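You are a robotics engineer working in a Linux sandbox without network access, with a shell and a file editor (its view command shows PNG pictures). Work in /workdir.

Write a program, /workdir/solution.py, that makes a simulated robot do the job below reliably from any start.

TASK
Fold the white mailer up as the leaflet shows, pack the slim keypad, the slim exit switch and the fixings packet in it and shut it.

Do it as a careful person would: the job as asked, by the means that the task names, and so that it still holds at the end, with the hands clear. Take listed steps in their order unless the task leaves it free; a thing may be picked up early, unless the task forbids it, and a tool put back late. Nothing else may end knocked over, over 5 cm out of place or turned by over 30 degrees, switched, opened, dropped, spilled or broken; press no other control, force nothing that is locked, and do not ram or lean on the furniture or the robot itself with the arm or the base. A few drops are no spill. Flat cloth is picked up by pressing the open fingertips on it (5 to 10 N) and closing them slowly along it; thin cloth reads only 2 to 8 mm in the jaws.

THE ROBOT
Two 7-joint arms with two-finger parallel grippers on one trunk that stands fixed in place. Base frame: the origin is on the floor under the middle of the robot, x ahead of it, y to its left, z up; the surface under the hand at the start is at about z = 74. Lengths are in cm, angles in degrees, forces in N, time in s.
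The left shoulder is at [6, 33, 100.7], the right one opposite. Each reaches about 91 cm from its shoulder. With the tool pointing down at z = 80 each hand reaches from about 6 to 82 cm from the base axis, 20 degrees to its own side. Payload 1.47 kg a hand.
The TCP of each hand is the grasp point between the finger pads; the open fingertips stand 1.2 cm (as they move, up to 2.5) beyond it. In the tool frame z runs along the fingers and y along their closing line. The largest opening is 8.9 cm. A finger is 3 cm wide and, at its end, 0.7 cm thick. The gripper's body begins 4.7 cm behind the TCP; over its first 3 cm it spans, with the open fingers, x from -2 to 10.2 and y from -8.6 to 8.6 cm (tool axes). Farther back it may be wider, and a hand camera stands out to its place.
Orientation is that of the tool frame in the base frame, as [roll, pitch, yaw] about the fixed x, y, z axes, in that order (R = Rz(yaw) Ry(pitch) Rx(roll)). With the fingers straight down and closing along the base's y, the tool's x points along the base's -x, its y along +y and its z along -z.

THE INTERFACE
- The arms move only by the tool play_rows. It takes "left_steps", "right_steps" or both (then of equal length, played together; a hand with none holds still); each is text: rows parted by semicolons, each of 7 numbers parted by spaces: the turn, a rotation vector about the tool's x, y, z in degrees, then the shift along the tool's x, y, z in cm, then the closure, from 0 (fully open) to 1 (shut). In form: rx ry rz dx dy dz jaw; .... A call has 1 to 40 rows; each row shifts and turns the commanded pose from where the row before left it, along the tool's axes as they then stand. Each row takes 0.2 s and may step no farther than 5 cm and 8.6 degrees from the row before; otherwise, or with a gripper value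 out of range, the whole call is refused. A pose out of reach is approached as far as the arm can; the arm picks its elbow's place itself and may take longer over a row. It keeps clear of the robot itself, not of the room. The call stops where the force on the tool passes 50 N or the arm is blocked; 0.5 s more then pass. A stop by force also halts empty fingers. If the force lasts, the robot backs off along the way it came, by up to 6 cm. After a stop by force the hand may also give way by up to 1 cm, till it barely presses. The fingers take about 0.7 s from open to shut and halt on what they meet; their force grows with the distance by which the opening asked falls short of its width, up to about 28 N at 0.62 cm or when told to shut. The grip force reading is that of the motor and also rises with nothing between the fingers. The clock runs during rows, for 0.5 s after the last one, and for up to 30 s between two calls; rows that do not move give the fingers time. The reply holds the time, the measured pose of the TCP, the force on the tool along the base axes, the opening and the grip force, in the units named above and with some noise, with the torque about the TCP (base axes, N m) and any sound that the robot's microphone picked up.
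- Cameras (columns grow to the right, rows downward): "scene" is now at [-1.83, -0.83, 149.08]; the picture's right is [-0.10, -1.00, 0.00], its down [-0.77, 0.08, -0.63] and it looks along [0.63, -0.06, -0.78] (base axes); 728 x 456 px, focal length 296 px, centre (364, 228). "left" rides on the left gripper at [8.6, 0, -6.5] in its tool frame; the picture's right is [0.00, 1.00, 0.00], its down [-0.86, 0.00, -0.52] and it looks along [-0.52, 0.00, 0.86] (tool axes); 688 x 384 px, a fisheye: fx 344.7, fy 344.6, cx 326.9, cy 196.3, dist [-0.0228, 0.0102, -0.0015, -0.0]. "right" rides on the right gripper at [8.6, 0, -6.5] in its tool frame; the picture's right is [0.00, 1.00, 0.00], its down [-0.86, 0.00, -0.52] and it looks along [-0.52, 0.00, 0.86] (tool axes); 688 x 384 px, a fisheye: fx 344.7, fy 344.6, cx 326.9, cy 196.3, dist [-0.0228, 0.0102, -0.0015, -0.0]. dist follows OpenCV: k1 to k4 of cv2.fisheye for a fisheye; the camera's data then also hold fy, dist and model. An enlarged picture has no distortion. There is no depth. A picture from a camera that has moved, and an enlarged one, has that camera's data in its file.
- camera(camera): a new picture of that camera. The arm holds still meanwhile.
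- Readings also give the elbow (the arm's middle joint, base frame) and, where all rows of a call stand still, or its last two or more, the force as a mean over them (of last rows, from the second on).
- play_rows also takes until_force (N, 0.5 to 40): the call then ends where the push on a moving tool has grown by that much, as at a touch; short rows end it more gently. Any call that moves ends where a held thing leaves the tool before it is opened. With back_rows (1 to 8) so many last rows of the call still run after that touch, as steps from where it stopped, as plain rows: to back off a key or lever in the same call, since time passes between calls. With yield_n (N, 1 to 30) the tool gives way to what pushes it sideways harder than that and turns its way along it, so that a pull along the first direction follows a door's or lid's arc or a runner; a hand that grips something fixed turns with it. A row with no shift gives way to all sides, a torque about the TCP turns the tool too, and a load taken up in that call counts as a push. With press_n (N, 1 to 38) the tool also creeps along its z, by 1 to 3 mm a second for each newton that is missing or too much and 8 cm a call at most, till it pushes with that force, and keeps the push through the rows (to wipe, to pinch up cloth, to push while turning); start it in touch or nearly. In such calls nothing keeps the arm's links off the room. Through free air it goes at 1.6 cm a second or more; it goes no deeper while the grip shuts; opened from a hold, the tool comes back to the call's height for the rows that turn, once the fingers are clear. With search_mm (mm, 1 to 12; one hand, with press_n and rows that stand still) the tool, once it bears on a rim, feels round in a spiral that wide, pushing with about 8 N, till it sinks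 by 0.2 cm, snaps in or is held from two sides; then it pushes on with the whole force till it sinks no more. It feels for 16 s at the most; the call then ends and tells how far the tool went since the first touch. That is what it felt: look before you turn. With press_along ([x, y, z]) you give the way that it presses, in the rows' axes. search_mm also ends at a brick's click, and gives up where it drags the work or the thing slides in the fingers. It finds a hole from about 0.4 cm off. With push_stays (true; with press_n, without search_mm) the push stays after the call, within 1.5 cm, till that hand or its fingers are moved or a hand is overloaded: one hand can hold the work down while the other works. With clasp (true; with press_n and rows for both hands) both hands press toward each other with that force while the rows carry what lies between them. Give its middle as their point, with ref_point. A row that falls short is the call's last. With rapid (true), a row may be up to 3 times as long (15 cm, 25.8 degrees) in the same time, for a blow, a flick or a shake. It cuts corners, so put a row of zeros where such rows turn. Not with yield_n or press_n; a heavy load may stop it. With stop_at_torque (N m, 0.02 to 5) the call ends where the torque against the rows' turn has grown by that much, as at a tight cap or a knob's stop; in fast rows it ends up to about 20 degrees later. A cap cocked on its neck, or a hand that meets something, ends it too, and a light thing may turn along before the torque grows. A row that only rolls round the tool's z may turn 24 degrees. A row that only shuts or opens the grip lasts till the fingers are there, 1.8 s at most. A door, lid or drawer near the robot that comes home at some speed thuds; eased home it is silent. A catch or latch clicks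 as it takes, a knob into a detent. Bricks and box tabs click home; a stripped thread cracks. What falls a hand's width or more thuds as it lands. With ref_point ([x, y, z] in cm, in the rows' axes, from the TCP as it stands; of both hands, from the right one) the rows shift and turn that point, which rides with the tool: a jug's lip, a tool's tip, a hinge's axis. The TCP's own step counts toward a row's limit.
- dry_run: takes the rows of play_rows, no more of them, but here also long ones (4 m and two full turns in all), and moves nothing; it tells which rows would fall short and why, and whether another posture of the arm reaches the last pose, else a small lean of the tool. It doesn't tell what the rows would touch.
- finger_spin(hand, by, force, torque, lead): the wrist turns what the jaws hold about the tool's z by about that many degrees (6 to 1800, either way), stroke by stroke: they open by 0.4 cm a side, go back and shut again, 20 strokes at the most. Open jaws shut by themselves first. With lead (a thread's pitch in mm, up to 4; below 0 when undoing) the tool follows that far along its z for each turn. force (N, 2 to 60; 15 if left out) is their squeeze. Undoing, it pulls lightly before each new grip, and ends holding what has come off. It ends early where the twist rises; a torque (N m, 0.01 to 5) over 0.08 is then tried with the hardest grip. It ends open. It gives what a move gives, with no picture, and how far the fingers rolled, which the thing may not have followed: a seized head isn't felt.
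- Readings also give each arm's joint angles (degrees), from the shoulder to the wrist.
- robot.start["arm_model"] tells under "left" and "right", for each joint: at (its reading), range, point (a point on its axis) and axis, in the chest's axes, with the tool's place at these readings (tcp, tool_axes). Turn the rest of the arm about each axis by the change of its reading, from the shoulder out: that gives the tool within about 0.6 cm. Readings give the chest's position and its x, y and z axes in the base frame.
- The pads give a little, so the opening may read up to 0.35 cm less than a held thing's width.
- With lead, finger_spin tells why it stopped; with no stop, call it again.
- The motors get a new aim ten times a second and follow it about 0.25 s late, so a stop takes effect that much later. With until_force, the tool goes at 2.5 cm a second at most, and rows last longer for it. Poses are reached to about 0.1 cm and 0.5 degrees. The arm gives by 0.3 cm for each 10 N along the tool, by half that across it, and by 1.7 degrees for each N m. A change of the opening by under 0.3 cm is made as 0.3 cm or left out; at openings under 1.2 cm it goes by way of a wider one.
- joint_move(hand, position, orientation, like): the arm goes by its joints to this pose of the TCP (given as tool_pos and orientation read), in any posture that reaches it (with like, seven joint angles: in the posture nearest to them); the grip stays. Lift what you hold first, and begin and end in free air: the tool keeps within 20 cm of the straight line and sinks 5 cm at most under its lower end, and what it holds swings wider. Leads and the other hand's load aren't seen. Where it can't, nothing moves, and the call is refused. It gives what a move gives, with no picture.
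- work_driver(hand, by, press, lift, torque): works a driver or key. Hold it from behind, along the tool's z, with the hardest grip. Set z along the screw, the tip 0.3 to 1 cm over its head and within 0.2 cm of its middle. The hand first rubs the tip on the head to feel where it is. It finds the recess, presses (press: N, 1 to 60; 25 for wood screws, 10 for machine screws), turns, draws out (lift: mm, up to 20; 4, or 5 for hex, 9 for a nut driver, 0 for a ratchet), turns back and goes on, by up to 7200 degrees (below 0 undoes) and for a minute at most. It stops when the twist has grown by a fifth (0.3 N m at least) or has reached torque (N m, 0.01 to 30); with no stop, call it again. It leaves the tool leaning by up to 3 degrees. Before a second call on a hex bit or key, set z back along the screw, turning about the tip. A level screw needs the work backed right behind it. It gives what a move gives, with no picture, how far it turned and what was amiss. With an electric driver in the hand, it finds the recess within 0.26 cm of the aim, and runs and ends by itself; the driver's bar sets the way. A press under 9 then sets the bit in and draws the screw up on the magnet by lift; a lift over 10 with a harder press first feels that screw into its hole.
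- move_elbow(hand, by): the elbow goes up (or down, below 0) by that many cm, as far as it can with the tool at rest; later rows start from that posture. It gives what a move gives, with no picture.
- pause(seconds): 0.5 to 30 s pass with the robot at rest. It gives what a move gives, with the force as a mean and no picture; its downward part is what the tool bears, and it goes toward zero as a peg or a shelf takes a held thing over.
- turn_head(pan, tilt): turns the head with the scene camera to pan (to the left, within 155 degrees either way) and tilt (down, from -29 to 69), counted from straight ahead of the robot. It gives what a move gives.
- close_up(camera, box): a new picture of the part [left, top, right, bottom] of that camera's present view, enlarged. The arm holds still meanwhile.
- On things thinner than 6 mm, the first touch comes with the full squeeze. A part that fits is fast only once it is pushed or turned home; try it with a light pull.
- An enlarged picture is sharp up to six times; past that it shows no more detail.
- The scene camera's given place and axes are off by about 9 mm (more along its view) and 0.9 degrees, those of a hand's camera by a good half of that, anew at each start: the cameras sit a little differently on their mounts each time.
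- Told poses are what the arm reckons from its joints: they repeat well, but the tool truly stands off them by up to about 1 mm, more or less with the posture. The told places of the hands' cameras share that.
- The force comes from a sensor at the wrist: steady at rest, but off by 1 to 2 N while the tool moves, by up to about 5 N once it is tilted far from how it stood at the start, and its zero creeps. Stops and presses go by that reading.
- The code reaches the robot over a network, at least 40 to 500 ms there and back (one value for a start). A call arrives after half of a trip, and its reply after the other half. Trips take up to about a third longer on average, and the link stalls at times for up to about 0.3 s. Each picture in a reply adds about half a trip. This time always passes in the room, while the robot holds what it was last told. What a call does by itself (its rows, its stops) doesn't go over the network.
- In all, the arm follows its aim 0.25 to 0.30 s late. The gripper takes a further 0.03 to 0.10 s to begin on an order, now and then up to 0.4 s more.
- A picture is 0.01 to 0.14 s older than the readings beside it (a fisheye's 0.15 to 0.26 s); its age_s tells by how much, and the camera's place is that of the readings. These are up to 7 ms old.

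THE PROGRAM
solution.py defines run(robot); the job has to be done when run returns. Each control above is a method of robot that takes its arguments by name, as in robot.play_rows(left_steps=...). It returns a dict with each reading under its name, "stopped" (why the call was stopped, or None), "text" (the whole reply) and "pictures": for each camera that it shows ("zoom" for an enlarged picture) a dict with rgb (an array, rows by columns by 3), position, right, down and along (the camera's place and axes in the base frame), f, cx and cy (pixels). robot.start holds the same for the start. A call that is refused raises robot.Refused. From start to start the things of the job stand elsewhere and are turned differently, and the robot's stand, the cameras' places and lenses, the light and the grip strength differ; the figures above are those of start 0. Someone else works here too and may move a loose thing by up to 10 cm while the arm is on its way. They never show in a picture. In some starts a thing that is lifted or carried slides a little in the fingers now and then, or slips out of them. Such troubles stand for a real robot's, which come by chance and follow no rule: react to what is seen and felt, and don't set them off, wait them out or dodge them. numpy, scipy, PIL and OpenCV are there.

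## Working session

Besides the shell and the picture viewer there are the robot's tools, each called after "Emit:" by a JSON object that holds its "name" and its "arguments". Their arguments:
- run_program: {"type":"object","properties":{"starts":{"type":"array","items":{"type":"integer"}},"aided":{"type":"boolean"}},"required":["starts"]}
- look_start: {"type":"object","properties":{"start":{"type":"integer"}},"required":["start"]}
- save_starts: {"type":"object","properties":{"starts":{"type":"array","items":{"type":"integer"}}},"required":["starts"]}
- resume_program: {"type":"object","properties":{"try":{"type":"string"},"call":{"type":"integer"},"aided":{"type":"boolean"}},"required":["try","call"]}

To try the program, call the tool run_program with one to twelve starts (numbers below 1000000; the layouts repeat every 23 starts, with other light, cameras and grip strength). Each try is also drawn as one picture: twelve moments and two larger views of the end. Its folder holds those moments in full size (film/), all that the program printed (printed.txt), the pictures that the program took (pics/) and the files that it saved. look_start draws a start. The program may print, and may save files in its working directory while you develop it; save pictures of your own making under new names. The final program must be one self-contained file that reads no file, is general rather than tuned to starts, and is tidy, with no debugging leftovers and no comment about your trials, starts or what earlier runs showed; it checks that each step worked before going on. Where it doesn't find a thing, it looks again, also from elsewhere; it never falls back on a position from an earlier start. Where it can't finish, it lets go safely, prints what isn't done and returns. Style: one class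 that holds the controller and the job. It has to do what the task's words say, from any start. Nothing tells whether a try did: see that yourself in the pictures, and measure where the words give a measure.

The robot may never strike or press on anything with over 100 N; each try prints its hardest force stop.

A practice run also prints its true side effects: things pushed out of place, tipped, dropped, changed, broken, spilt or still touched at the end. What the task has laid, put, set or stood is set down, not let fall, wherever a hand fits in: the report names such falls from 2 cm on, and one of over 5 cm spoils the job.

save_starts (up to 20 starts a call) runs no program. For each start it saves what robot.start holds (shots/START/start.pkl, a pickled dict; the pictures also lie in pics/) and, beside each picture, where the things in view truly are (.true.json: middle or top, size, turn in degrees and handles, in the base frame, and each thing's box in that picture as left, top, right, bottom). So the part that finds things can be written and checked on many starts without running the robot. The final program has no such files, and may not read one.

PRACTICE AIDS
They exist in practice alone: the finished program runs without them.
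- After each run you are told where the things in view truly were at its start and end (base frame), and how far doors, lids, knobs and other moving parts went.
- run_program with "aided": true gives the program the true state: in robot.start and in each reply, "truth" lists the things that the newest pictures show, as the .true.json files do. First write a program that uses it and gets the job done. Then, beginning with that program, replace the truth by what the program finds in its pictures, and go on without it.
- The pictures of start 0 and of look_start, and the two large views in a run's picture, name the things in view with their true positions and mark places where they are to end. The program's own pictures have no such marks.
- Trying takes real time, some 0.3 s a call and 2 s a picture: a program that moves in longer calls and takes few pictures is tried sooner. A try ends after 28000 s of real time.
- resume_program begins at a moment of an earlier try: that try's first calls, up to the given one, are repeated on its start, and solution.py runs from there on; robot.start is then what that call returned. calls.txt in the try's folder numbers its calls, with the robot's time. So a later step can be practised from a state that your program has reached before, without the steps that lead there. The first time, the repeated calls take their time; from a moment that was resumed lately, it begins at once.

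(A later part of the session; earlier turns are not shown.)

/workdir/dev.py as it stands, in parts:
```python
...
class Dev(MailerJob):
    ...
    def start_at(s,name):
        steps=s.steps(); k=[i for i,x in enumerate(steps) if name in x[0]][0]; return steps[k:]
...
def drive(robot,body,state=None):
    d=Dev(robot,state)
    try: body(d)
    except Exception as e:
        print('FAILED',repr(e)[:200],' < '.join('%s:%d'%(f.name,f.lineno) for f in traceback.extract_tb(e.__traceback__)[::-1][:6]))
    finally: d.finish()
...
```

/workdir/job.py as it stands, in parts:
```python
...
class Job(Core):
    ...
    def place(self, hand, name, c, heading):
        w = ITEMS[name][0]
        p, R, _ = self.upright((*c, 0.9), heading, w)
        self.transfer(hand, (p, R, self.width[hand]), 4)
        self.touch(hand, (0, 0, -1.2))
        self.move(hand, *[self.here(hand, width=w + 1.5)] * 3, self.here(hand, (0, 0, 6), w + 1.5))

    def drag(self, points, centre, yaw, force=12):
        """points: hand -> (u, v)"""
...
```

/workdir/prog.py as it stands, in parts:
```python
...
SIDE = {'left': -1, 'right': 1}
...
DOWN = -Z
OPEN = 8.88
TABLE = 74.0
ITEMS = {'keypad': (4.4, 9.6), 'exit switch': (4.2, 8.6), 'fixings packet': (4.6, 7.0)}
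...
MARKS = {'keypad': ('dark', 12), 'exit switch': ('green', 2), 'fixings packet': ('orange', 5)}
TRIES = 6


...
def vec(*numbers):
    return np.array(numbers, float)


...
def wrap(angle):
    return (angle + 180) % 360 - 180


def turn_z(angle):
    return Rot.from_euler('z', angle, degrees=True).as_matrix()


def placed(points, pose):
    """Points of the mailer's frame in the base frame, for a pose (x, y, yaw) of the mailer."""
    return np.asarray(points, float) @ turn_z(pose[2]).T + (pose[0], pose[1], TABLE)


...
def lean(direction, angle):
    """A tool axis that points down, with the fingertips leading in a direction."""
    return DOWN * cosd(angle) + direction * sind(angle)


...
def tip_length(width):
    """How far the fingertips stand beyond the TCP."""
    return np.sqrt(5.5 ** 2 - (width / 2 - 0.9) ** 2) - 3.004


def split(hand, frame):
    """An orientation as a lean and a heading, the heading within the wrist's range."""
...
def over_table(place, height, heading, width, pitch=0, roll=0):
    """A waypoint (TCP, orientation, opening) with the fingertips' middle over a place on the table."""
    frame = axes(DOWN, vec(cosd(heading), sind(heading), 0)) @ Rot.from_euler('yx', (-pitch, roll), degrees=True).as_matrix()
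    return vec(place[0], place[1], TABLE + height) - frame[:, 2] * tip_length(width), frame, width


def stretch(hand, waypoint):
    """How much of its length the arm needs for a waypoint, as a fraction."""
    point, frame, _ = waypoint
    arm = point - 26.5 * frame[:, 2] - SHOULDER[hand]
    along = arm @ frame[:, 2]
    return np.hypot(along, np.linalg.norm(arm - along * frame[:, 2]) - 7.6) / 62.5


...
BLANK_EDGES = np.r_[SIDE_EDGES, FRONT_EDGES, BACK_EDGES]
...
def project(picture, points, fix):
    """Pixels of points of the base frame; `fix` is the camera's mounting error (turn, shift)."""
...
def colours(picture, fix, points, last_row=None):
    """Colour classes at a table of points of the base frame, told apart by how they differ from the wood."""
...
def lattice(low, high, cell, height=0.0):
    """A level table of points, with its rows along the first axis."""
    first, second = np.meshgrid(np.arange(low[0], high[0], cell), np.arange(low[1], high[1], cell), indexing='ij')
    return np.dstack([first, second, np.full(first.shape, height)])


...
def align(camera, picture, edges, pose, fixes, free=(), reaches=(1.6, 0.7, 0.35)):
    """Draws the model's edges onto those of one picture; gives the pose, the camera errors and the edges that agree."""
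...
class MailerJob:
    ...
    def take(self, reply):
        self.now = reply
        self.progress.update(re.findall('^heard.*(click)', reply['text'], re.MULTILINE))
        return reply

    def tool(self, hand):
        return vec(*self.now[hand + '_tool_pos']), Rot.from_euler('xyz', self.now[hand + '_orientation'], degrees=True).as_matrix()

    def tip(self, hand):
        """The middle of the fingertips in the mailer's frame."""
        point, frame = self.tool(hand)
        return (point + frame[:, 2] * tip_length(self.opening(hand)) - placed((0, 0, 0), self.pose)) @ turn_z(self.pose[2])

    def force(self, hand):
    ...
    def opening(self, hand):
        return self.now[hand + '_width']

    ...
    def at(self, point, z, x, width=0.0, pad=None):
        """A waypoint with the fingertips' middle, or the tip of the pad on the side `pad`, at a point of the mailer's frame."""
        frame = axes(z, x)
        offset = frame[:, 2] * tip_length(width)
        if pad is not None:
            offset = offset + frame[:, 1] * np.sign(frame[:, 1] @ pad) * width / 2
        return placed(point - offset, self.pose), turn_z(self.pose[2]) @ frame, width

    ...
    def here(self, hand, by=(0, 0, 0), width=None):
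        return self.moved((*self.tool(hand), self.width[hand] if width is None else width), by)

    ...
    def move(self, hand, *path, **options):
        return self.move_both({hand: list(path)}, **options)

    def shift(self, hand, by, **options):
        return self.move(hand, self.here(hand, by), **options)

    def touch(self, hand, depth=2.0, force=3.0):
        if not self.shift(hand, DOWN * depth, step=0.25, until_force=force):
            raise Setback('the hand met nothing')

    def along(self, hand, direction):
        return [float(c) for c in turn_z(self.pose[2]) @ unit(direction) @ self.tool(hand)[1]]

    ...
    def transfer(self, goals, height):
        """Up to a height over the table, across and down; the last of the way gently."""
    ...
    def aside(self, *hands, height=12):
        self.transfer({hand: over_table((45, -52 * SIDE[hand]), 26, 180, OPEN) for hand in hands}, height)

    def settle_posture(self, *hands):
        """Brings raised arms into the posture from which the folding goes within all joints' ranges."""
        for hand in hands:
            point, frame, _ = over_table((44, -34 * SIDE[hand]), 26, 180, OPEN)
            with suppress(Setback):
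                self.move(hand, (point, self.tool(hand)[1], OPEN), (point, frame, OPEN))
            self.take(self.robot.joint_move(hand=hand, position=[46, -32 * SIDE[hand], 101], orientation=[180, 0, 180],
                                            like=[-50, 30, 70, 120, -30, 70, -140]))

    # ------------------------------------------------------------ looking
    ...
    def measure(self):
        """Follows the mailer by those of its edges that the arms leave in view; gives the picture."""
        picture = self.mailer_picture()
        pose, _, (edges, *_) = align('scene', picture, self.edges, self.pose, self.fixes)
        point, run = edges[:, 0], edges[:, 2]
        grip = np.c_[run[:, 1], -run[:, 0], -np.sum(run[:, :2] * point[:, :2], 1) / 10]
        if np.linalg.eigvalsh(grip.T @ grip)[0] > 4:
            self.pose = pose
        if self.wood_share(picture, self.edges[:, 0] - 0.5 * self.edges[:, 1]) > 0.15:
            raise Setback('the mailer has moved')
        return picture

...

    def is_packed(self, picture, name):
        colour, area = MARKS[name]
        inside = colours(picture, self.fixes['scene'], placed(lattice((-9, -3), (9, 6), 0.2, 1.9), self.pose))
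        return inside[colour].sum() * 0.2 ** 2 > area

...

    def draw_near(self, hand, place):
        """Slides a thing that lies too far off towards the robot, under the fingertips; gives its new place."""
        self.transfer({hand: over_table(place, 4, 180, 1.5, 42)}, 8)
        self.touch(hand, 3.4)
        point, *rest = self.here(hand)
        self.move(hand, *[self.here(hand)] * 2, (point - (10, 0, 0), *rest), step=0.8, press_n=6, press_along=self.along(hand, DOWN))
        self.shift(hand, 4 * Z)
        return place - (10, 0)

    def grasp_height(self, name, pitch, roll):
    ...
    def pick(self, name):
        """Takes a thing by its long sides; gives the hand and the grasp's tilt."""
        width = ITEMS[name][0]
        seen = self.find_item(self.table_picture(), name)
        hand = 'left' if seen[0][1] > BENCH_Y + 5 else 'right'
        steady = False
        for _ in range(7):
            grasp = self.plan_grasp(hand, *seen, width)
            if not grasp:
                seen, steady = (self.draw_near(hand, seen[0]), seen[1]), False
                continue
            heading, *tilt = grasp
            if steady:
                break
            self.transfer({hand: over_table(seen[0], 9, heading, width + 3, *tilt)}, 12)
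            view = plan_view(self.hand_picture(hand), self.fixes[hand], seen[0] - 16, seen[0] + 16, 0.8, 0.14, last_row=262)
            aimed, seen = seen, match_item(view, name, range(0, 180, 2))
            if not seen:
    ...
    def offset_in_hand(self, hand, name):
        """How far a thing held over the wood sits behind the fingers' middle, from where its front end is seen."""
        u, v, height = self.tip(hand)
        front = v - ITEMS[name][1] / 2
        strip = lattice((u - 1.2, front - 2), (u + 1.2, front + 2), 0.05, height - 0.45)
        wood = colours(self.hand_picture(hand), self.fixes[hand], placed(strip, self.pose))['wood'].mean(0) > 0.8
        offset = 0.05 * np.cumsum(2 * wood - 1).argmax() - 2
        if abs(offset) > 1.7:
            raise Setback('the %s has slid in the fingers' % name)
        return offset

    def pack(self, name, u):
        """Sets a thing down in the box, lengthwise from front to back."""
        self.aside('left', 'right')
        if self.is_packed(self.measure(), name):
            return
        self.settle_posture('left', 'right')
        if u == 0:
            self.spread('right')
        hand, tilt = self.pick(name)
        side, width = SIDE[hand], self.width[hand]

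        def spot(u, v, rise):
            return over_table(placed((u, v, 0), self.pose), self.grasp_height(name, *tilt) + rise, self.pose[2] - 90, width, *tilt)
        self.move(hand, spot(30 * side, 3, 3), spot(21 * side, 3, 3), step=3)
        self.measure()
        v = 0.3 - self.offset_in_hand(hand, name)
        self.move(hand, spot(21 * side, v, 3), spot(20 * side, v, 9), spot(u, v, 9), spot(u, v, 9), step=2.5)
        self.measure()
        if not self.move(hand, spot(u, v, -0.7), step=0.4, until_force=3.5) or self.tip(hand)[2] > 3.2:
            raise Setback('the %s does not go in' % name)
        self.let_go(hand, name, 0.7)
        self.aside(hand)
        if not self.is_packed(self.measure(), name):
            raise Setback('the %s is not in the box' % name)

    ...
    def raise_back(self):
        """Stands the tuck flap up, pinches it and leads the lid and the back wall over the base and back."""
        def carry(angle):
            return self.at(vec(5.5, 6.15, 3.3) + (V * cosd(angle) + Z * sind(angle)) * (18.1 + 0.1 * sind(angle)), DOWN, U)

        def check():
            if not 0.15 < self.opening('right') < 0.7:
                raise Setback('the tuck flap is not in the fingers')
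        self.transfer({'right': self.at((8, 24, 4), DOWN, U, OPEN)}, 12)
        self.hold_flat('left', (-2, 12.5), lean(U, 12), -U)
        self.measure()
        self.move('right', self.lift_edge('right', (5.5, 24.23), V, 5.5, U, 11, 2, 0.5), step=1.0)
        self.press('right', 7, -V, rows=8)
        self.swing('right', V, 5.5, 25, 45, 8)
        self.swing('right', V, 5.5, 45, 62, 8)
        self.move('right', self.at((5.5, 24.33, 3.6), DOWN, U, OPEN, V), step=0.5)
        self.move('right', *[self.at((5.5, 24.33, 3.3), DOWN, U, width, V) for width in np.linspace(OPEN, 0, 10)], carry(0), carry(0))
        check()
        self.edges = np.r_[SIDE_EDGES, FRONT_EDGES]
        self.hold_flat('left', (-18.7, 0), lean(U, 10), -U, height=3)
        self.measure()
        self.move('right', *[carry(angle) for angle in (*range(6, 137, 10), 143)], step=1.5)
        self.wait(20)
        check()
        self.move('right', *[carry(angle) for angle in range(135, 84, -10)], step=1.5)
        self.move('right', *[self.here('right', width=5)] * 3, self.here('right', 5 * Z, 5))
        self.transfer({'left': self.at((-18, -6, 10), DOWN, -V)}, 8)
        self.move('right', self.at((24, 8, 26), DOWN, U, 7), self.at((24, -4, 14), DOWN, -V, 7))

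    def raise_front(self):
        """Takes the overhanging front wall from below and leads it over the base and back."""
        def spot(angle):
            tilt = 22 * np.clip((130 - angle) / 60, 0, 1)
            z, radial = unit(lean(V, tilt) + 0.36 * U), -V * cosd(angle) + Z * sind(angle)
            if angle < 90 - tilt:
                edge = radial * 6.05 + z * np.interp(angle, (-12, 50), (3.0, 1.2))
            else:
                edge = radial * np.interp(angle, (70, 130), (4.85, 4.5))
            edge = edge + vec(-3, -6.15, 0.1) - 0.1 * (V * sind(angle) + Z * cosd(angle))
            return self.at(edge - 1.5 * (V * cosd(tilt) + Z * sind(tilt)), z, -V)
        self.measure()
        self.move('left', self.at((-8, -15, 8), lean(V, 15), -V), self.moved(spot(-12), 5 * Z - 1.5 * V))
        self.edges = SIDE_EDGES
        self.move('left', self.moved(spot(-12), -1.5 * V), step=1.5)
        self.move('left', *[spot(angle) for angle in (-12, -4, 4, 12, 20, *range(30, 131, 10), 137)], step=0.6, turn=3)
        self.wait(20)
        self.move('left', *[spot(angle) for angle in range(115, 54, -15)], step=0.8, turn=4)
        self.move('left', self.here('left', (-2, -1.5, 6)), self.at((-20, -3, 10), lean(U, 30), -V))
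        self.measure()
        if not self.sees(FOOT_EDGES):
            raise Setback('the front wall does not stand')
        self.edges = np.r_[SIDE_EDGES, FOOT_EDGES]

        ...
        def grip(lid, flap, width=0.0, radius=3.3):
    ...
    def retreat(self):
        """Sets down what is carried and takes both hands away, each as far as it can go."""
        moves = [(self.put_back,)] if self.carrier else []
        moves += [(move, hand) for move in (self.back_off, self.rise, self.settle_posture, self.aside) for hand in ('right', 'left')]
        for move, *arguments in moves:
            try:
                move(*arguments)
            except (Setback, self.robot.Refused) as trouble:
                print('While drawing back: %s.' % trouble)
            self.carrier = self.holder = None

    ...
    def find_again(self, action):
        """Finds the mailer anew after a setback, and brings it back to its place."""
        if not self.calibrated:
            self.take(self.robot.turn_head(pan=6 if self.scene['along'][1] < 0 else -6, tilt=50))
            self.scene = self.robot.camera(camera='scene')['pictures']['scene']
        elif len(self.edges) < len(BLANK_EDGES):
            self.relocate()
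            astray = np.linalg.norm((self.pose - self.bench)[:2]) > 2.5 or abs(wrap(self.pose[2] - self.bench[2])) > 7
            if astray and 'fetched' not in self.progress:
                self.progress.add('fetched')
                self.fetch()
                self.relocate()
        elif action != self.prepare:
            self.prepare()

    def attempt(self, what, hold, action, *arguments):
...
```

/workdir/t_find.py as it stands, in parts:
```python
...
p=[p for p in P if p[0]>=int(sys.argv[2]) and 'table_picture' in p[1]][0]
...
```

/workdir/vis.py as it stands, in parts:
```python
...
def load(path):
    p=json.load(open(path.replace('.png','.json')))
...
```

```bash
cd /workdir && cut -d'|' -f1 runs/064_start61/log.txt | sed -n '/STEP folding the left back/,/STEP rolling the left/p' | grep -E 'STEP|SEE|fold_ear/wait|pinch:755|lift_edge/wait' | sed -E 's/ t[0-9]+ ([a-z_]+\/)?/ /; s/ (L|TF|RLW|LLW)=[-0-9.]+//g; s/ [LR]\[[^]]*\] F\[[^]]*\] w\S+ g\S+ R\[.* M / M /' | cut -c1-130
```

```text
STEP folding the left back ear @ 186
   SEE hold_base/hold_flat:737 measure  err u -0.09 v -0.03 yaw -0.2
   SEE fold_ear:884 measure  err u -0.03 v -0.06 yaw -0.3
198 wait:341 M 48.3 -6.9 -93.8 BW=75 FW=78 LBE=141 
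203 pinch:755 L[-9.9 1.9 3.5] F[2.6 -0.9 0.3] w0.32 g25 M 48.3 -6.8 -93.6 BW=75 
STEP folding the left front ear @ 204
   SEE fold_ear:884 measure  err u -0.05 v -0.05 yaw -0.2
208 wait:341 M 49.0 -6.7 -97.8 BW=75 FW=81 LBE=83 LFE=158 
213 pinch:755 L[-10.1 -3.5 3.5] F[-5.1 -2.1 0.9] w0.32 g25 M 48.9 -6.8 -97.1 BW=74 FW=82 LBE=83 LFE=87 
STEP folding the right back ear @ 214
   SEE hold_base/hold_flat:737 measure  err u -0.06 v 0.01 yaw -0.4
   SEE fold_ear:884 measure  err u -0.07 v 0.03 yaw -0.3
226 wait:341 M 49.0 -6.8 -97.2 BW=75 FW=78 LBE=83 RBE=142 
231 pinch:755 R[10.0 2.1 3.5] F[3.1 -2.5 2.0] w0.32 g25 M 49.0 -6.8 -97.2 BW=74 LBE=83 
STEP folding the right front ear @ 232
   SEE fold_ear:884 measure  err u -0.03 v -0.05 yaw -0.2
236 wait:341 M 49.0 -6.9 -97.2 BW=74 FW=75 LBE=83 RBE=84 RFE=145 
241 pinch:755 R[10.0 -2.3 3.5] F[3.0 -1.2 0.2] w0.32 g24 M 49.0 -6.9 -97.2 BW=74 FW=75 LBE=83 RBE=84 
STEP raising the right side @ 242
   SEE raise_side:909 measure  err u -0.13 v -0.03 yaw -0.3
249 wait:341 M 49.0 -6.9 -97.3 BW=74 LBE=83 RBE=84 RFE=86 RIW=18 RWT=29 
   SEE raise_side:918 measure FAILED err u -0.13 v -0.03 yaw -0.3
STEP rolling the right side in @ 257
262 pinch:755 L[-10.0 0.0 1.4] F[0.4 0.1 0.4] w0.32 g25 M 49.0 -6.8 -97.2 BW=74 FW=75 RIW=6 RWT=14 
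   SEE roll_side:967 measure FAILED err u -0.03 v -0.01 yaw -0.2
   SEE roll_side:968 anchor  err u 0.02 v -0.01 yaw -0.2
STEP raising the left side @ 283
286 pinch:755 R[10.0 -0.0 1.3] F[3.1 -0.8 0.7] w0.95 g28 M 49.1 -6.9 -97.6  
   SEE raise_side:909 measure  err u 1.27 v -0.03 yaw -0.5
295 wait:341 M 49.2 -6.7 -97.3 FW=87 LBE=83 LFE=94 RWT=93 
301 wait:341 M 49.2 -6.7 -97.2 FW=87 LBE=83 LFE=94 RWT=93 
307 wait:341 M 49.2 -6.6 -97.1 FW=87 LBE=83 LFE=94 RWT=93 
313 wait:341 M 49.3 -6.6 -97.1 FW=87 LBE=83 LFE=94 RWT=93 
   SEE find_again/relocate:1114 measure  err u -0.02 v 0.02 yaw -0.4
   SEE fetch/hold_flat:737 measure  err u 0.05 v 0.34 yaw -0.4
   SEE find_again/relocate:1114 measure  err u -0.01 v 0.01 yaw -0.2
339 pinch:755 R[10.1 0.0 1.4] F[1.0 -0.7 3.1] w0.92 g28 M 48.9 -6.6 -95.0 BW=87 LBE=83 LFE=94 
   SEE raise_side:909 measure FAILED err u 0.19 v 0.03 yaw -0.2
347 wait:341 M 49.0 -6.6 -95.1 LBE=83 LFE=94 LIW=33 LWT=16 
   SEE raise_side:918 measure FAILED err u 0.31 v -0.16 yaw -0.2
STEP rolling the left side in @ 355
```

```bash
cd /workdir && python3 - <<'E'
import pickle
P=pickle.load(open('/workdir/runs/064_start61/pics.pkl','rb'))
print([(p[0],p[1][-18:]) for p in P if 280<p[0]<345])
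E
cat t_find.py | head -30; python3 t_find.py 064_start61 288
```

```text
[(283, 'r_picture/zoom:461'), (289, 'r_picture/zoom:461'), (325, 'e_picture/zoom:461'), (326, 'r_picture/zoom:461'), (328, 'r_picture/zoom:461'), (335, 'e_picture/zoom:461'), (336, 'r_picture/zoom:461'), (341, 'r_picture/zoom:461')]
import pickle,sys,numpy as np,cv2
from prog import *
P=pickle.load(open(f'runs/{sys.argv[1]}/pics.pkl','rb'))
p=[p for p in P if p[0]>=int(sys.argv[2]) and 'table_picture' in p[1]][0]
n,where,pic,true,pose,fixes,edges=p
j=MailerJob.__new__(MailerJob); j.fixes=fixes
view=j.table_view(pic,0.8)
for name in ITEMS: print(name,match_item(view,name,range(0,180,6),cv2.erode(view['top'],np.ones((5,5)))))
im=np.dstack([view['wood']*.6+view['light'],view['top']*0.3+view['light']*.7,view['dark']+view['light']]).clip(0,1)[::-1,::-1]
a=pic['rgb']; a=cv2.resize(a,(int(a.shape[1]*400/a.shape[0]),400)); im=cv2.resize((im*255).astype(np.uint8),(int(im.shape[1]*400/im.shape[0]),400))
cv2.imwrite('pics/s.png',np.hstack([a,im])[...,::-1])
keypad (array([69.6, 35.6]), 60)
exit switch (array([ 68.2 , -40.35]), 0)
fixings packet (array([ 58.75, -45.95]), 0)
```

```bash
cd /workdir && cat > t_one.py <<'E'
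import pickle,sys,numpy as np,cv2
from prog import *
ims=[]
for a in sys.argv[1:]:
    run,call=a.split(':')
    p=[p for p in pickle.load(open(f'runs/{run}/pics.pkl','rb')) if p[0]>=int(call) and 'zoom' in p[1]][0]
    n,where,pic,true,pose,fixes,edges=p
    im=np.ascontiguousarray(pic['rgb'].copy())
    for x,y in project(pic,placed(edges[:,0],pose),fixes['scene']): cv2.circle(im,(int(round(x)),int(round(y))),1,(0,0,255),-1)
    new,_,f=align('scene',pic,edges,pose,fixes)
    for x,y in f[1]: cv2.circle(im,(int(round(x)),int(round(y))),2,(255,0,0),-1)
    print(n,pose,true,new,len(f[0]),len(edges))
    ims.append(cv2.resize(im,(620,int(620*im.shape[0]/im.shape[1])),interpolation=cv2.INTER_AREA))
h=max(i.shape[0] for i in ims)
cv2.imwrite('pics/s.png',np.hstack([np.pad(i,((0,h-i.shape[0]),(0,0),(0,0))) for i in ims])[...,::-1])
E
grep -n -B1 -E 'SEE.*(u -?(0\.[5-9]|[1-9])|v -?(0\.[5-9]|[1-9]))' runs/062_start36/log.txt | cut -c1-70 | head -4; python3 t_one.py 064_start61:289 064_start61:341
```

```text
6-5 t15 aside/transfer:440 L[-39.8 -29.4 26.0] F[0.2 -0.0 0.1] w8.88 g
7:   SEE prepare/clear_table:640 survey bench [ 46.35  -7.   -90.  ]  
--
19-20 t46 aside/transfer:440 L[-39.8 -29.4 26.0] F[0.2 -0.2 -0.1] w8.8
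289 [ 48.98296266  -6.82190092 -97.53959404] [ 49.2         -6.7        -97.03497591] [ 49.01636172  -7.96011884 -97.54642441] 67 117
341 [ 48.91397563  -6.79112984 -95.18846348] [ 48.9  -6.6 -95. ] [ 48.90332993  -6.99274173 -95.26283196] 52 77
```

View /workdir/pics/s.png

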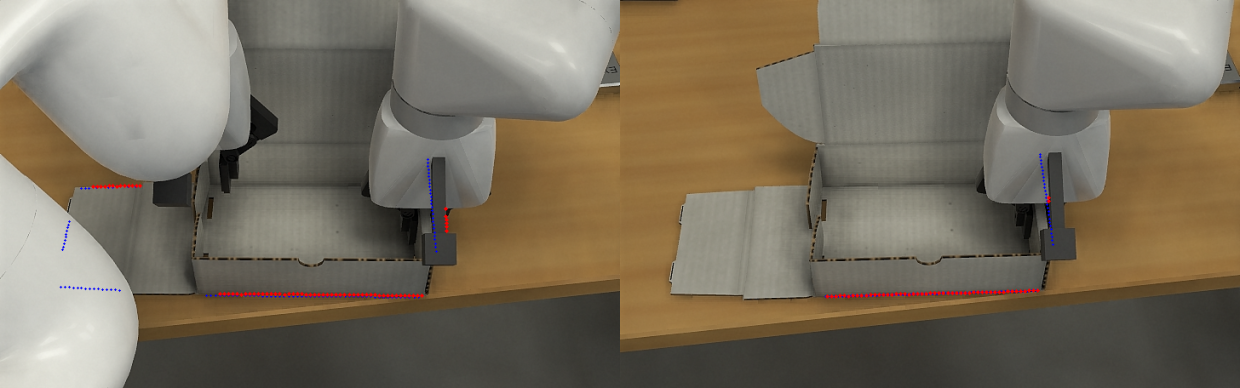

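```bash
cd /workdir && cat t_meas.py | head -40; cat > t_meas2.py <<'E'
import pickle,sys,glob,re,numpy as np
from prog import *
np.set_printoptions(suppress=True,precision=2,linewidth=200)
rows=[]
for d in sorted(glob.glob('runs/06[24]_*')):
    tips={};T={}
    meas={}
    L=open(d+'/log.txt').read().split('\n'); last=0
    for l in L:
        if l[:1].isdigit():
            last=int(l.split()[0])
            for h,x in re.findall(r' ([LR])\[([^]]*)\] F',l): tips[h]=list(map(float,x.split()))
        elif 'SEE' in l and 'measure' in l: meas.setdefault(last,[]).append((dict(tips),l.split()[1]))
    for n,where,pic,true,pose,fixes,edges in pickle.load(open(d+'/pics.pkl','rb')):
        if 'mailer_picture' not in where or true is None or n-1 not in meas: continue
        tips,name=meas[n-1][0]
        out=[]
        for variant in 'AB':
            e=edges
            if variant=='B':
                cov=[s for h,s in (('L',-1),('R',1)) if 7<s*tips[h][0]<14]
                e=edges[(edges[:,0,2]<6)|~np.isin(np.sign(edges[:,0,0]),cov)]
            new,_,(f,*_)=align('scene',pic,e,pose,fixes)
            point,run=f[:,0],f[:,2]
            g=np.c_[run[:,1],-run[:,0],-np.sum(run[:,:2]*point[:,:2],1)/10]
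            ev=np.linalg.eigvalsh(g.T@g)[0] if len(f) else 0
            er=lambda p:np.r_[(p-true)[:2]@turn_z(true[2])[:2,:2],wrap(p[2]-true[2])]
            out.append((ev,er(new)))
        rows.append((d[5:],n,name,er(pose),out))
pickle.dump(rows,open('meas.pkl','wb'))
for k,v in enumerate('AB'):
    acc=[r for r in rows if r[4][k][0]>4]; rej=[r for r in rows if r[4][k][0]<=4]
    print(v,len(acc),len(rej))
    for r in acc:
        if max(abs(r[4][k][1][:2]))>0.3: print('  bad',r[:3],r[3],'%.1f'%r[4][k][0],r[4][k][1])
    from collections import Counter
    print('  rej',Counter(r[2].split(':')[0] for r in rej),'worst prior',max((max(abs(r[3][:2])) for r in rej if max(abs(r[3][:2]))<2),default=0))
E
python3 t_meas2.py
```

```text
import pickle,sys,glob,numpy as np
from prog import *
from t_cal import err
rng=np.random.default_rng(0)
for run in sys.argv[1:]:
    P=pickle.load(open(f'runs/{run}/pics.pkl','rb'))
    out=[]
    for n,where,pic,true,pose,fixes,edges in P:
        if not where.startswith('measure') or true is None: continue
        es=[]
        for k in range(4):
            p0=true+rng.uniform(-1,1,3)*(1,1,3)*(k>0)
            p,_,(e,*_)=align('scene',pic,edges,p0,fixes)
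            point, rn = e[:, 0], e[:, 2]
            grip = np.c_[rn[:, 1], -rn[:, 0], -np.sum(rn[:, :2] * point[:, :2], 1) / 10]
            es.append((err(p,true),len(e),np.linalg.eigvalsh(grip.T@grip)[0]))
        sp=max(np.abs((e[0]-es[0][0])*(1,1,.2)).max() for e in es if e[2]>=4) if any(e[2]>=4 for e in es) else -1
        out.append('%d:%s n%d/%d e%.0f s%.2f'%(n,np.round(es[0][0],2),es[0][1],len(edges),es[0][2],sp))
    print(run); print('\n'.join('  '.join(out[i:i+3]) for i in range(0,len(out),3)))
A 661 19
  bad ('062_start36', 282, 'roll_side/sees:549') [ 0.05 -0.23  0.21] 6.0 [ 0.85 -0.09  0.18]
  bad ('064_start61', 289, 'raise_side:909') [ 0.15 -0.2  -0.5 ] 5.9 [ 1.27 -0.03 -0.51]
  bad ('064_start61', 328, 'fetch/hold_flat:737') [-0.01 -0.08 -0.38] 17.6 [ 0.05  0.34 -0.38]
  rej Counter({'raise_side': 7, 'roll_side': 6, 'roll_side/sees': 3, 'shut_lid': 2, 'pack': 1}) worst prior 0.30649197623546137
B 599 81
  bad ('064_start60', 551, 'shut_lid:1025') [0.13 0.04 0.09] 11.0 [-0.89  0.04  0.02]
  bad ('064_start61', 328, 'fetch/hold_flat:737') [-0.01 -0.08 -0.38] 17.6 [ 0.05  0.34 -0.38]
  rej Counter({'raise_side': 28, 'roll_side': 24, 'shut_lid': 16, 'roll_side/sees': 12, 'pack': 1}) worst prior 0.30649197623546137
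```

```bash
cd /workdir && python3 - <<'E'
import pickle,numpy as np
np.set_printoptions(suppress=True,precision=2,linewidth=200)
rows=pickle.load(open('meas.pkl','rb'))
ev=np.array([r[4][0][0] for r in rows]); sh=np.array([np.linalg.norm((r[4][0][1]-r[3])[:2]) for r in rows])
print(np.histogram(ev,[0,2,4,6,8,10,12,15,20,1000]))
from collections import Counter
for r,e,s in zip(rows,ev,sh):
    if s>0.4 and e<16: print(r[:3],r[3],'%.1f'%e,r[4][0][1])
print(Counter(r[2].split(':')[0] for r,e in zip(rows,ev) if 4<e<10))
E
```

```text
(array([ 15,   4,   8,  41,  17,  59,   0, 155, 381]), array([   0,    2,    4,    6,    8,   10,   12,   15,   20, 1000]))
('062_start30', 232, 'raise_side:917') [ 0.09 -0.06 -0.22] 0.0 [-8.91  0.01 -0.11]
('062_start30', 240, 'roll_side:966') [-0.01 -0.06 -0.48] 0.0 [ 1.2   0.03 -0.15]
('062_start34', 246, 'raise_side:917') [ 0.   -0.01 -0.2 ] 0.0 [ 1.73  0.04 -0.14]
('062_start34', 254, 'roll_side:966') [-0.1  -0.01 -0.3 ] 0.0 [ 1.74  0.05 -0.1 ]
('062_start34', 273, 'roll_side/sees:549') [-0.07 -0.11 -0.09] 0.0 [ 1.72  0.02 -0.21]
('062_start36', 282, 'roll_side/sees:549') [ 0.05 -0.23  0.21] 6.0 [ 0.85 -0.09  0.18]
('062_start41', 233, 'raise_side:917') [-0.09 -0.04 -0.2 ] 0.0 [ 1.51  0.02 -0.21]
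('062_start41', 241, 'roll_side:966') [-0.09  0.06 -0.2 ] 0.0 [ 1.9   0.13 -0.12]
('062_start41', 260, 'roll_side/sees:549') [-0.1  -0.04 -0.31] 0.0 [ 2.42  0.14 -0.35]
('062_start44', 264, 'raise_side:917') [ 0.04 -0.04 -0.37] 0.0 [-11.02   0.09  -0.38]
('062_start44', 272, 'roll_side:966') [-0.07  0.06 -0.29] 0.0 [ 2.45  0.1  -0.39]
('062_start44', 291, 'roll_side/sees:549') [-0.03 -0.04 -0.23] 0.0 [ 2.14  0.08 -0.46]
('064_start51', 321, 'pack:684') [-1.65  2.02 14.77] 9.5 [0.14 0.01 0.02]
('064_start61', 216, 'hold_base/hold_flat:737') [ 0.03 -0.65  3.25] 10.1 [-0.06  0.01 -0.36]
('064_start61', 265, 'roll_side:967') [-0.03 -0.01 -0.21] 0.0 [ 1.09  0.03 -0.33]
('064_start61', 289, 'raise_side:909') [ 0.15 -0.2  -0.5 ] 5.9 [ 1.27 -0.03 -0.51]
Counter({'raise_side': 21, 'roll_side': 18, 'shut_lid': 11, 'roll_side/sees': 9, 'pack': 7})
```

```bash
cd /workdir && for r in 064_start60 064_start63; do echo == $r; grep -E 'raise_back:8[34]|raise_front|fold_ear/wait|raise_side:91[0-9]|hold_base|hold_middle' runs/$r/log.txt | grep -E '^[0-9]+ \S+ \S+ L\[' | sed -E 's/ t[0-9]+ ([a-z_]+\/)?/ /; s/ F\[.*\|//' | cut -c1-80 | head -14; done
```

```text
== 064_start60
184 raise_front:855 L[-1.9 -13.8 0.5]  q-77 -21 136 156 -17 -21 -97
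185 raise_front:857 L[-1.8 -14.0 -4.5]  q-84 -33 144 153 -16 -30 -94
186 raise_front:858 L[-2.8 -4.8 3.6]  q-102 -49 122 107 -105 -60 -20
187 wait:341 L[-2.8 -4.9 3.6]  q-102 -49 122 107 -105 -60 -20 25 17 1 136 -2 26 
188 raise_front:860 L[-2.1 -11.4 3.1]  q-69 -27 112 146 -71 -24 -52
189 raise_front:861 L[-19.8 -3.9 10.1]  q-80 57 93 147 -44 40 -136
202 wait:341 L[-6.4 1.9 1.6]  q-10 30 44 130 -71 16 -88 21 15 2 138 -2 26 -151
212 wait:341 L[-6.4 -1.9 1.6]  q-132 -23 168 122 34 40 -174 21 15 2 138 -2 26 -1
230 wait:341 L[-8.3 2.0 0.2]  q-116 -31 154 116 21 37 -159 126 -32 -114 145 -88 
240 wait:341 L[-8.3 2.0 0.2]  q-116 -31 154 116 22 37 -160 121 -49 -104 137 -47 
302 raise_side:912 L[-19.8 -0.1 3.7]  q-150 -13 175 136 21 30 -176
328 raise_side:912 L[-21.0 -0.1 4.1]  q-76 87 74 135 -58 40 -148
329 raise_side:913 L[-17.5 -0.1 4.1]  q-71 86 73 135 -60 36 -143
330 raise_side:914 L[-7.0 -0.1 12.9]  q-55 78 83 132 -59 31 -125
== 064_start63
139 raise_front:855 L[-2.0 -14.0 0.5]  q7 20 47 143 -110 19 -18
140 raise_front:857 L[-2.0 -14.0 -4.3]  q-1 38 55 141 -121 34 -17
141 raise_front:858 L[-2.6 -5.0 3.5]  q-28 42 68 133 -56 27 -98
142 wait:341 L[-2.6 -4.9 3.5]  q-28 42 68 133 -56 27 -98 25 18 2 135 -2 27 -154
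143 raise_front:860 L[-2.3 -11.1 3.2]  q-7 18 56 143 -102 16 -32
144 raise_front:861 L[-19.7 -3.9 9.9]  q86 -31 -71 156 -1 26 -162
157 wait:341 L[-6.3 1.9 1.6]  q174 -27 -140 132 -71 14 -80 21 16 3 136 -3 27 -15
167 wait:341 L[-6.4 -2.2 1.6]  q152 -46 -115 125 -40 39 -117 21 16 3 136 -2 27 -
185 wait:341 L[-8.2 2.0 0.1]  q167 -44 -125 116 -51 49 -106 119 -48 -105 144 -93
195 wait:341 L[-8.3 2.0 0.1]  q167 -44 -125 116 -51 48 -106 121 -57 -101 134 -54
257 raise_side:912 L[-21.1 -0.2 4.1]  q100 -76 -110 144 -52 27 -149
258 raise_side:913 L[-17.6 -0.2 4.2]  q108 -74 -112 144 -55 21 -143
259 raise_side:914 L[-7.0 -0.1 12.9]  q123 -64 -101 139 -49 16 -126
261 raise_side:916 L[-21.9 -0.2 9.4]  q94 -76 -100 146 -47 34 -147
```

```bash
cd /workdir && python3 - <<'E'
s=open('prog.py').read()
def rep(a,b,n=1):
    global s
    assert s.count(a)==n,(a,s.count(a))
    s=s.replace(a,b)
rep('''        """Brings raised arms into the posture from which the folding goes within all joints' ranges."""
        for hand in hands:
            point, frame, _ = over_table((44, -34 * SIDE[hand]), 26, 180, OPEN)
            with suppress(Setback):
                self.move(hand, (point, self.tool(hand)[1], OPEN), (point, frame, OPEN))
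            self.take(self.robot.joint_move(hand=hand, position=[46, -32 * SIDE[hand], 101], orientation=[180, 0, 180],
                                            like=[-50, 30, 70, 120, -30, 70, -140]))
''','''        """Parks raised arms in the posture from which the folding goes within all joints' ranges."""
        for hand in hands:
            point, frame, _ = parked(hand)
            with suppress(Setback):
                self.move(hand, (point, self.tool(hand)[1], OPEN), (point, frame, OPEN))
            self.take(self.robot.joint_move(hand=hand, position=point.tolist(), orientation=[180, 0, 180],
                                            like=[-105, 60, 115, 115, -55, 100, -160]))
''')
rep('''        self.transfer({hand: over_table((45, -52 * SIDE[hand]), 26, 180, OPEN) for hand in hands}, height)''','''        self.transfer({hand: parked(hand) for hand in hands}, height)''')
rep('''def stretch(hand, waypoint):''','''def parked(hand):
    return over_table((45, -52 * SIDE[hand]), 26, 180, OPEN)


def stretch(hand, waypoint):''')
rep('''            return
        self.settle_posture('left', 'right')
        if u == 0:''','''            return
        if u == 0:''')
rep("(self.back_off, self.rise, self.settle_posture, self.aside)","(self.back_off, self.rise, self.settle_posture)")
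rep('''        self.transfer({'left': self.at((-18, -6, 10), DOWN, -V)}, 8)
''','''        self.transfer({'left': self.at((-24, -6, 12), DOWN, -V)}, 8)
        self.settle_posture('left')
''')
rep('''self.at((-20, -3, 10), lean(U, 30), -V))
        self.measure()
''','''self.at((-20, -3, 10), lean(U, 30), -V))
        if self.now['left_joint angles'][5] < 0:
            self.settle_posture('left')
        self.measure()
''')
rep('''        strip = lattice((u - 1.2, front - 2), (u + 1.2, front + 2), 0.05, height - 0.45)
''','''        strip = lattice((u - 1.2, front - 2), (u + 1.2, front + 2), 0.05, height - 0.45 + GLOSSY.get(name, 0))
''')
rep('''TRIES = 6
''','''GLOSSY = {'keypad': 1.3, 'exit switch': 1.3}  # up to this height their sides mirror the wood
TRIES = 6
''')
rep('''        if np.linalg.eigvalsh(grip.T @ grip)[0] > 4:''','''        if np.linalg.eigvalsh(grip.T @ grip)[0] > (4 if np.linalg.norm((pose - self.pose)[:2]) < 0.5 else 8):''')
rep('''    def draw_near(self, hand, place):
        """Slides a thing that lies too far off towards the robot, under the fingertips; gives its new place."""
        self.transfer({hand: over_table(place, 4, 180, 1.5, 42)}, 8)
        self.touch(hand, 3.4)
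        point, *rest = self.here(hand)
        self.move(hand, *[self.here(hand)] * 2, (point - (10, 0, 0), *rest), step=0.8, press_n=6, press_along=self.along(hand, DOWN))
        self.shift(hand, 4 * Z)
        return place - (10, 0)
''','''    def drag(self, hand, place, by, pitch, roll):
        """Slides a thing over the table under the fingertips; gives its new place."""
        self.transfer({hand: over_table(place, 4, 180, 1.5, pitch, roll)}, 8)
        self.touch(hand, 3.4)
        point, *rest = self.here(hand)
        self.move(hand, *[self.here(hand)] * 2, (point + (*by, 0), *rest), step=0.8, press_n=6, press_along=self.along(hand, DOWN))
        self.shift(hand, 4 * Z)
        return place + by
''')
rep('''        steady = False
        for _ in range(7):
''','''        u, v, _ = (vec(*seen[0], TABLE) - placed((0, 0, 0), self.pose)) @ turn_z(self.pose[2])
        if self.calibrated and 11 < abs(u) < 18 and abs(v) < 6:
            seen = self.drag(hand, seen[0], (0, -9 * SIDE[hand]), 0, 20 * SIDE[hand]), seen[1]
        steady = False
        for _ in range(7):
''')
rep("(self.draw_near(hand, seen[0]), seen[1]), False","(self.drag(hand, seen[0], (-10, 0), 42, 0), seen[1]), False")
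open('prog.py','w').write(s)
E
python3 - <<'E'
import sys; sys.path.insert(0,'/workdir')
from prog import *
print(over_table((0,0),0,180,0,0,20)[1][:,2])
import pickle,glob,re
for d in sorted(glob.glob('/workdir/runs/06[24]_*')):
    L=open(d+'/log.txt').read().split('\n'); out=[]
    P={p[0]:p for p in pickle.load(open(d+'/pics.pkl','rb')) if 'offset_in_hand' in p[1]}
    for i,l in enumerate(L):
        if 'INHAND true' in l:
            true=float(re.findall(r'-?\d+\.\d*',l)[1]); nx=L[i+1]; n=int(nx.split()[0])+1
            if n not in P: continue
            tips={h:np.array(list(map(float,x.split()))) for h,x in re.findall(r' ([LR])\[([^]]*)\] F',nx)}
            h=min(tips,key=lambda h:tips[h][2]); hand={'L':'left','R':'right'}[h]
            name=[x for x in L[:i] if x.startswith('STEP')][-1][17:].split(' @')[0]
            _,_,pic,tp,pose,fixes,_=P[n]
            u,v,height=tips[h]; front=v-ITEMS[name][1]/2
            strip=lattice((u-1.2,front-2),(u+1.2,front+2),0.05,height-0.45+GLOSSY.get(name,0))
            wood=colours(pic,fixes[hand],placed(strip,tp if tp is not None else pose))['wood'].mean(0)>0.8
            out.append('%s %.2f'%(name[0],0.05*np.cumsum(2*wood-1).argmax()-2-true))
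    print(d[-11:],out)
E
```

```text
[-4.18853874e-17 -3.42020143e-01 -9.39692621e-01]
062_start30 ['k -0.16', 'e -0.08', 'f -0.09']
062_start31 ['k -0.07', 'e -0.06', 'f -0.06']
062_start34 ['k -0.07', 'e -0.04', 'f -0.01']
062_start36 ['k 0.05', 'e 0.05', 'f 0.07']
062_start38 []
062_start41 ['k 0.14', 'e -0.09', 'f -0.03']
062_start43 ['k -0.05', 'e -0.18', 'f 0.06']
062_start44 ['k 0.14', 'e -0.06', 'f 0.03']
062_start45 ['k 0.01', 'e -0.27', 'f -0.13']
064_start47 ['k -0.19', 'e -0.10', 'f -0.03']
064_start48 ['k -0.14', 'e -0.03', 'f -0.04']
064_start51 ['k -0.13', 'e -0.82']
064_start55 ['k -0.08', 'e -0.12', 'f -0.35']
064_start58 ['k 0.19', 'e -0.03', 'e 0.12', 'f -0.14']
064_start60 ['k 0.02', 'e 0.03', 'f 0.09']
064_start61 ['k 0.06', 'e -0.10', 'f -0.06']
064_start62 ['k -0.10', 'e -0.22', 'f -0.08']
064_start63 ['k -0.13', 'e -0.08', 'f -0.08']
```

```bash
cd /workdir && python3 - <<'E'
s=open('prog.py').read()
def rep(a,b,n=1):
    global s
    assert s.count(a)==n,(a,s.count(a))
    s=s.replace(a,b)
rep("if self.calibrated and 11 < abs(u) < 18 and abs(v) < 6:","if not self.is_flat() and 11 < abs(u) < 18 and abs(v) < 6:")
rep("0, 20 * SIDE[hand]), seen[1]","0, -20 * SIDE[hand]), seen[1]")
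rep("elif len(self.edges) < len(BLANK_EDGES):","elif not self.is_flat():")
rep('''    def is_packed(self, picture, name):''','''    def is_flat(self):
        return len(self.edges) == len(BLANK_EDGES)

    def is_packed(self, picture, name):''')
rep('''        u, v, _ = (vec(*seen[0], TABLE) - placed((0, 0, 0), self.pose)) @ turn_z(self.pose[2])
''','''        u, v, _ = self.local((*seen[0], TABLE))
''')
rep('''    def tip(self, hand):
        """The middle of the fingertips in the mailer's frame."""
        point, frame = self.tool(hand)
        return (point + frame[:, 2] * tip_length(self.opening(hand)) - placed((0, 0, 0), self.pose)) @ turn_z(self.pose[2])
''','''    def local(self, point):
        return (point - placed((0, 0, 0), self.pose)) @ turn_z(self.pose[2])

    def tip(self, hand):
        """The middle of the fingertips in the mailer's frame."""
        point, frame = self.tool(hand)
        return self.local(point + frame[:, 2] * tip_length(self.opening(hand)))
''')
open('prog.py','w').write(s)
E
cut -d'|' -f1 runs/064_start58/log.txt | awk '$1>=364 && $1<=374' | cut -c1-60
cat > solution.py <<'E'
import sys; sys.path.insert(0,'/workdir')
from dev import *
def body(d):
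    prog.TRIES=2
    for st in d.start_at('packing the exit')[:2]: d.attempt(*st)
def run(robot): drive(robot,body,('064_start58',370))
E
```

```text
364 t874 retreat/settle_posture:450 R[26.1 -1.1 25.9] F[0.2 
365 t874 retreat/settle_posture:451 R[24.3 0.9 25.8] F[0.0 0
366 t876 retreat/settle_posture:450 L[-41.8 0.1 25.9] F[-0.1
367 t878 retreat/settle_posture:451 L[-39.7 2.0 25.7] F[-0.2
368 t880 aside/transfer:440 R[44.2 -0.3 26.0] F[0.4 -0.0 -0.
369 t883 aside/transfer:440 L[-59.8 1.4 25.9] F[0.1 0.2 -0.3
370 t885 aside/transfer:440 L[-59.7 1.4 25.9] F[0.1 0.2 -0.2
373 t888 aside/transfer:440 L[-59.8 1.3 25.9] F[-0.1 0.1 -0.
```

Emit:
{"name": "resume_program", "arguments": {"try": "064_start58", "call": 370, "aided": true}}

```text
start 58: the program ran to its end; ended at 976 s after 50 calls; force stops 0; side effects: none; picture: runs/065_start58/film.png
truly, at the start (base frame, cm): white mailer middle [55.5, 1.3, 74.1], turned 40.0 degrees; slim keypad middle [57.0, 48.1, 74.8], turned -88.0 degrees; white mailer inside top [55.3, 1.6, 74.3], turned 40.0 degrees; slim exit switch middle [44.2, -22.4, 74.8], turned 161.0 degrees; fixings packet middle [52.9, -29.3, 74.8], turned 163.0 degrees; white mailer lid middle [43.9, 15.4, 74.1], turned to -0.0 degrees (shut 90.0, open 0.0); white mailer tuck flap middle [38.3, 22.1, 74.1], turned to -0.0 degrees (shut 90.0, open 0.0); white mailer back wall middle [49.6, 8.4, 74.1], turned to -0.0 degrees (shut 90.0, open 0.0); white mailer left lid wing middle [35.0, 8.1, 74.1], turned to 0.0 degrees (shut 90.0, open 0.0); white mailer right lid wing middle [52.6, 22.8, 74.1], turned to 0.0 degrees (shut 90.0, open 0.0); white mailer left inner wall middle [40.0, -11.5, 74.1], turned to 0.0 degrees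 (shut 90.0, open 0.0); white mailer left back ear middle [39.9, 0.2, 74.1], turned to 0.0 degrees (shut 90.0, open 0.0); white mailer right back ear middle [59.5, 16.4, 74.1], turned to 0.0 degrees (shut 90.0, open 0.0); white mailer left wall top middle [42.6, -9.4, 74.1], turned to 0.0 degrees (shut 90.0, open 0.0); white mailer left front ear middle [51.5, -13.8, 74.1], turned to -0.0 degrees (shut 90.0, open 0.0); white mailer left outer wall middle [45.2, -7.2, 74.1], turned to 0.0 degrees (shut 90.0, open 0.0)
truly, at the end (base frame, cm): white mailer middle [44.7, -7.9, 74.1], turned -89.0 degrees; slim keypad middle [44.0, -1.6, 75.1], turned -89.0 degrees; white mailer inside top [45.1, -7.8, 74.3], turned -89.0 degrees; slim exit switch middle [45.1, -14.1, 75.1], turned -89.0 degrees; fixings packet middle [45.2, -7.9, 75.1], turned -89.0 degrees; white mailer right lid wing middle [51.1, -19.2, 86.4], turned to 0.1 degrees (shut 90.0, open 0.0); white mailer right wall top middle [44.8, -17.9, 80.2], turned to 92.4 degrees (shut 90.0, open 0.0); white mailer right outer wall middle [44.8, -18.2, 77.2], turned to 89.5 degrees (shut 90.0, open 0.0); white mailer right front ear middle [41.4, -17.9, 77.1], turned to 89.5 degrees (shut 90.0, open 0.0); white mailer right back ear middle [48.3, -17.8, 77.1], turned to 89.5 degrees (shut 90.0, open 0.0); white mailer right inner wall middle [44.8, -17.5, 77.2], turned to 86.9 degrees (shut 90.0, open 0.0)
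truly, parts that move: white mailer lid turns from 90 (shut) to 0 (open) degrees: -0 at the start, -0 to 10 on the way, 0.9 at the end; white mailer tuck flap turns from 90 (shut) to 0 (open) degrees: -0 at the start, -55.2 to 90.8 on the way, -3.6 at the end; white mailer back wall turns from 90 (shut) to 0 (open) degrees: -0 at the start, -0 to 127.8 on the way, 89.3 at the end; white mailer left lid wing turns from 90 (shut) to 0 (open) degrees: 0 at the start, 0 to 0.1 on the way, 0 at the end; white mailer right lid wing turns from 90 (shut) to 0 (open) degrees: 0 at the start, 0 to 0.1 on the way, 0.1 at the end; white mailer left inner wall turns from 90 (shut) to 0 (open) degrees: 0 at the start, 0 to 109.3 on the way, 86.5 at the end; white mailer left back ear turns from 90 (shut) to 0 (open) degrees: 0 at the start, -3.7 to 143.1 on the way, 89.5 at the end; white mailer right back ear turns from 90 (shut) to 0 (open) degrees: 0 at the start, -1.2 to 141.8 on the way, 89.5 at the end
```

```bash
cd /workdir && d=$(ls -d runs/065_*); cut -d'|' -f1 $d/log.txt | sed -E 's/ t[0-9]+ ([a-z_]+\/)?/ /; s/ (BW|FW|LBE|LFE|RBE|RFE|L|TF|RLW|LLW|LIW|RIW|LWT|RWT)=[-0-9.]+//g' | cut -c1-130 | head -30; cat $d/printed.txt
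```

```text
STEP packing the exit switch @ 370
371 transfer:448 L[-59.8 1.3 25.9] F[0.2 -0.0 -0.2] w8.67 g0 R[44.2 -0.5 26.0] F[0.5 0.1 -0.1] w8.85 g0 M 44.7 -7.8 -89.0 
   SEE pack:687 measure  err u 0.12 v 0.05 yaw -0.2
373 transfer:448 L[-59.8 1.4 25.9] F[-0.1 0.0 -0.1] w8.67 g0 R[44.2 -0.4 26.1] F[0.2 0.2 -0.3] w8.85 g0 M 44.7 -7.8 -89.0 
375 transfer:448 R[16.4 -0.6 4.0] F[0.4 0.2 -0.1] w1.44 g0 M 44.7 -7.8 -89.1 
376 touch:424 R[16.4 -0.6 2.0] F[0.4 0.4 -0.1] w1.44 g0 M 44.7 -7.8 -89.1 
   JUMP slim exit switch [44.2, -24.1, 74.8] -> [44.3, -32.0, 74.8] yaw -86.0 tilt 0
377 drag:589 R[25.2 -0.7 1.3] F[-1.7 -0.3 4.5] w1.56 g0 M 44.7 -7.8 -89.1 
378 drag:590 R[25.2 -0.8 5.1] F[0.2 0.1 -0.5] w1.44 g0 M 44.7 -7.8 -89.1 
379 transfer:448 R[25.5 -0.6 9.0] F[0.0 0.0 -0.3] w7.23 g0 M 44.7 -7.8 -89.1 
380 wait:349 L[-59.8 1.2 25.9] F[-0.2 -0.2 0.0] w8.67 g0 R[25.5 -0.6 9.0] F[0.3 0.1 -0.2] w7.23 g0 M 44.7 -7.8 -89.1 
382 pick:622 R[24.2 -0.6 3.5] F[-0.0 -0.4 0.0] w7.23 g0 M 44.7 -7.8 -89.1 
383 pick:623 R[24.1 -0.6 1.0] F[0.2 0.1 0.1] w7.23 g0 M 44.7 -7.8 -89.1 
384 pick:625 R[24.1 -0.5 0.5] F[0.2 0.2 -0.1] w4.20 g17 M 44.7 -7.8 -89.1 
385 pick:629 R[24.0 -0.6 3.5] F[0.2 0.3 -1.4] w4.20 g16 M 44.7 -7.8 -89.1 
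386 pack:696 R[21.2 2.9 3.5] F[0.4 0.1 -1.0] w4.20 g16 M 44.7 -7.8 -89.1 
   SEE pack:697 measure  err u 0.10 v 0.04 yaw -0.2
   INHAND true [-0.03 -0.38  0.3 ] yaw 0.30230510194735416 tilt 0
388 wait:349 L[-59.8 1.3 25.9] F[0.0 0.2 0.1] w8.67 g0 R[21.1 3.0 3.5] F[-0.2 0.2 -1.1] w4.20 g17 M 44.7 -7.8 -89.1 
   INHAND seen -0.45
390 pack:699 R[3.4 0.9 9.4] F[0.2 0.2 -0.9] w4.20 g17 M 44.7 -7.8 -89.1 
   SEE pack:700 measure  err u 0.12 v 0.04 yaw -0.1
392 pack:701 R[3.4 0.7 0.8] F[-0.0 -0.8 0.1] w4.20 g16 M 44.7 -7.8 -89.1 
393 let_go:641 R[3.4 0.6 3.8] F[0.2 -0.1 -0.5] w4.95 g0 M 44.7 -7.8 -89.1 
394 transfer:448 R[44.1 -0.5 26.1] F[0.2 0.1 -0.4] w8.88 g0 M 44.7 -7.8 -89.0 
   SEE pack:705 measure  err u 0.11 v 0.05 yaw -0.3
STEP packing the fixings packet @ 395
396 transfer:448 L[-59.8 1.4 25.9] F[0.1 0.1 -0.3] w8.67 g0 R[44.2 -0.5 26.1] F[0.2 -0.1 -0.5] w8.88 g0 M 44.7 -7.8 -89.0 
   SEE pack:687 measure  err u 0.11 v 0.05 yaw -0.3
398 transfer:448 R[0.0 0.6 3.4] F[0.5 -0.2 -0.1] w0.00 g23 M 44.7 -7.8 -89.1 
```

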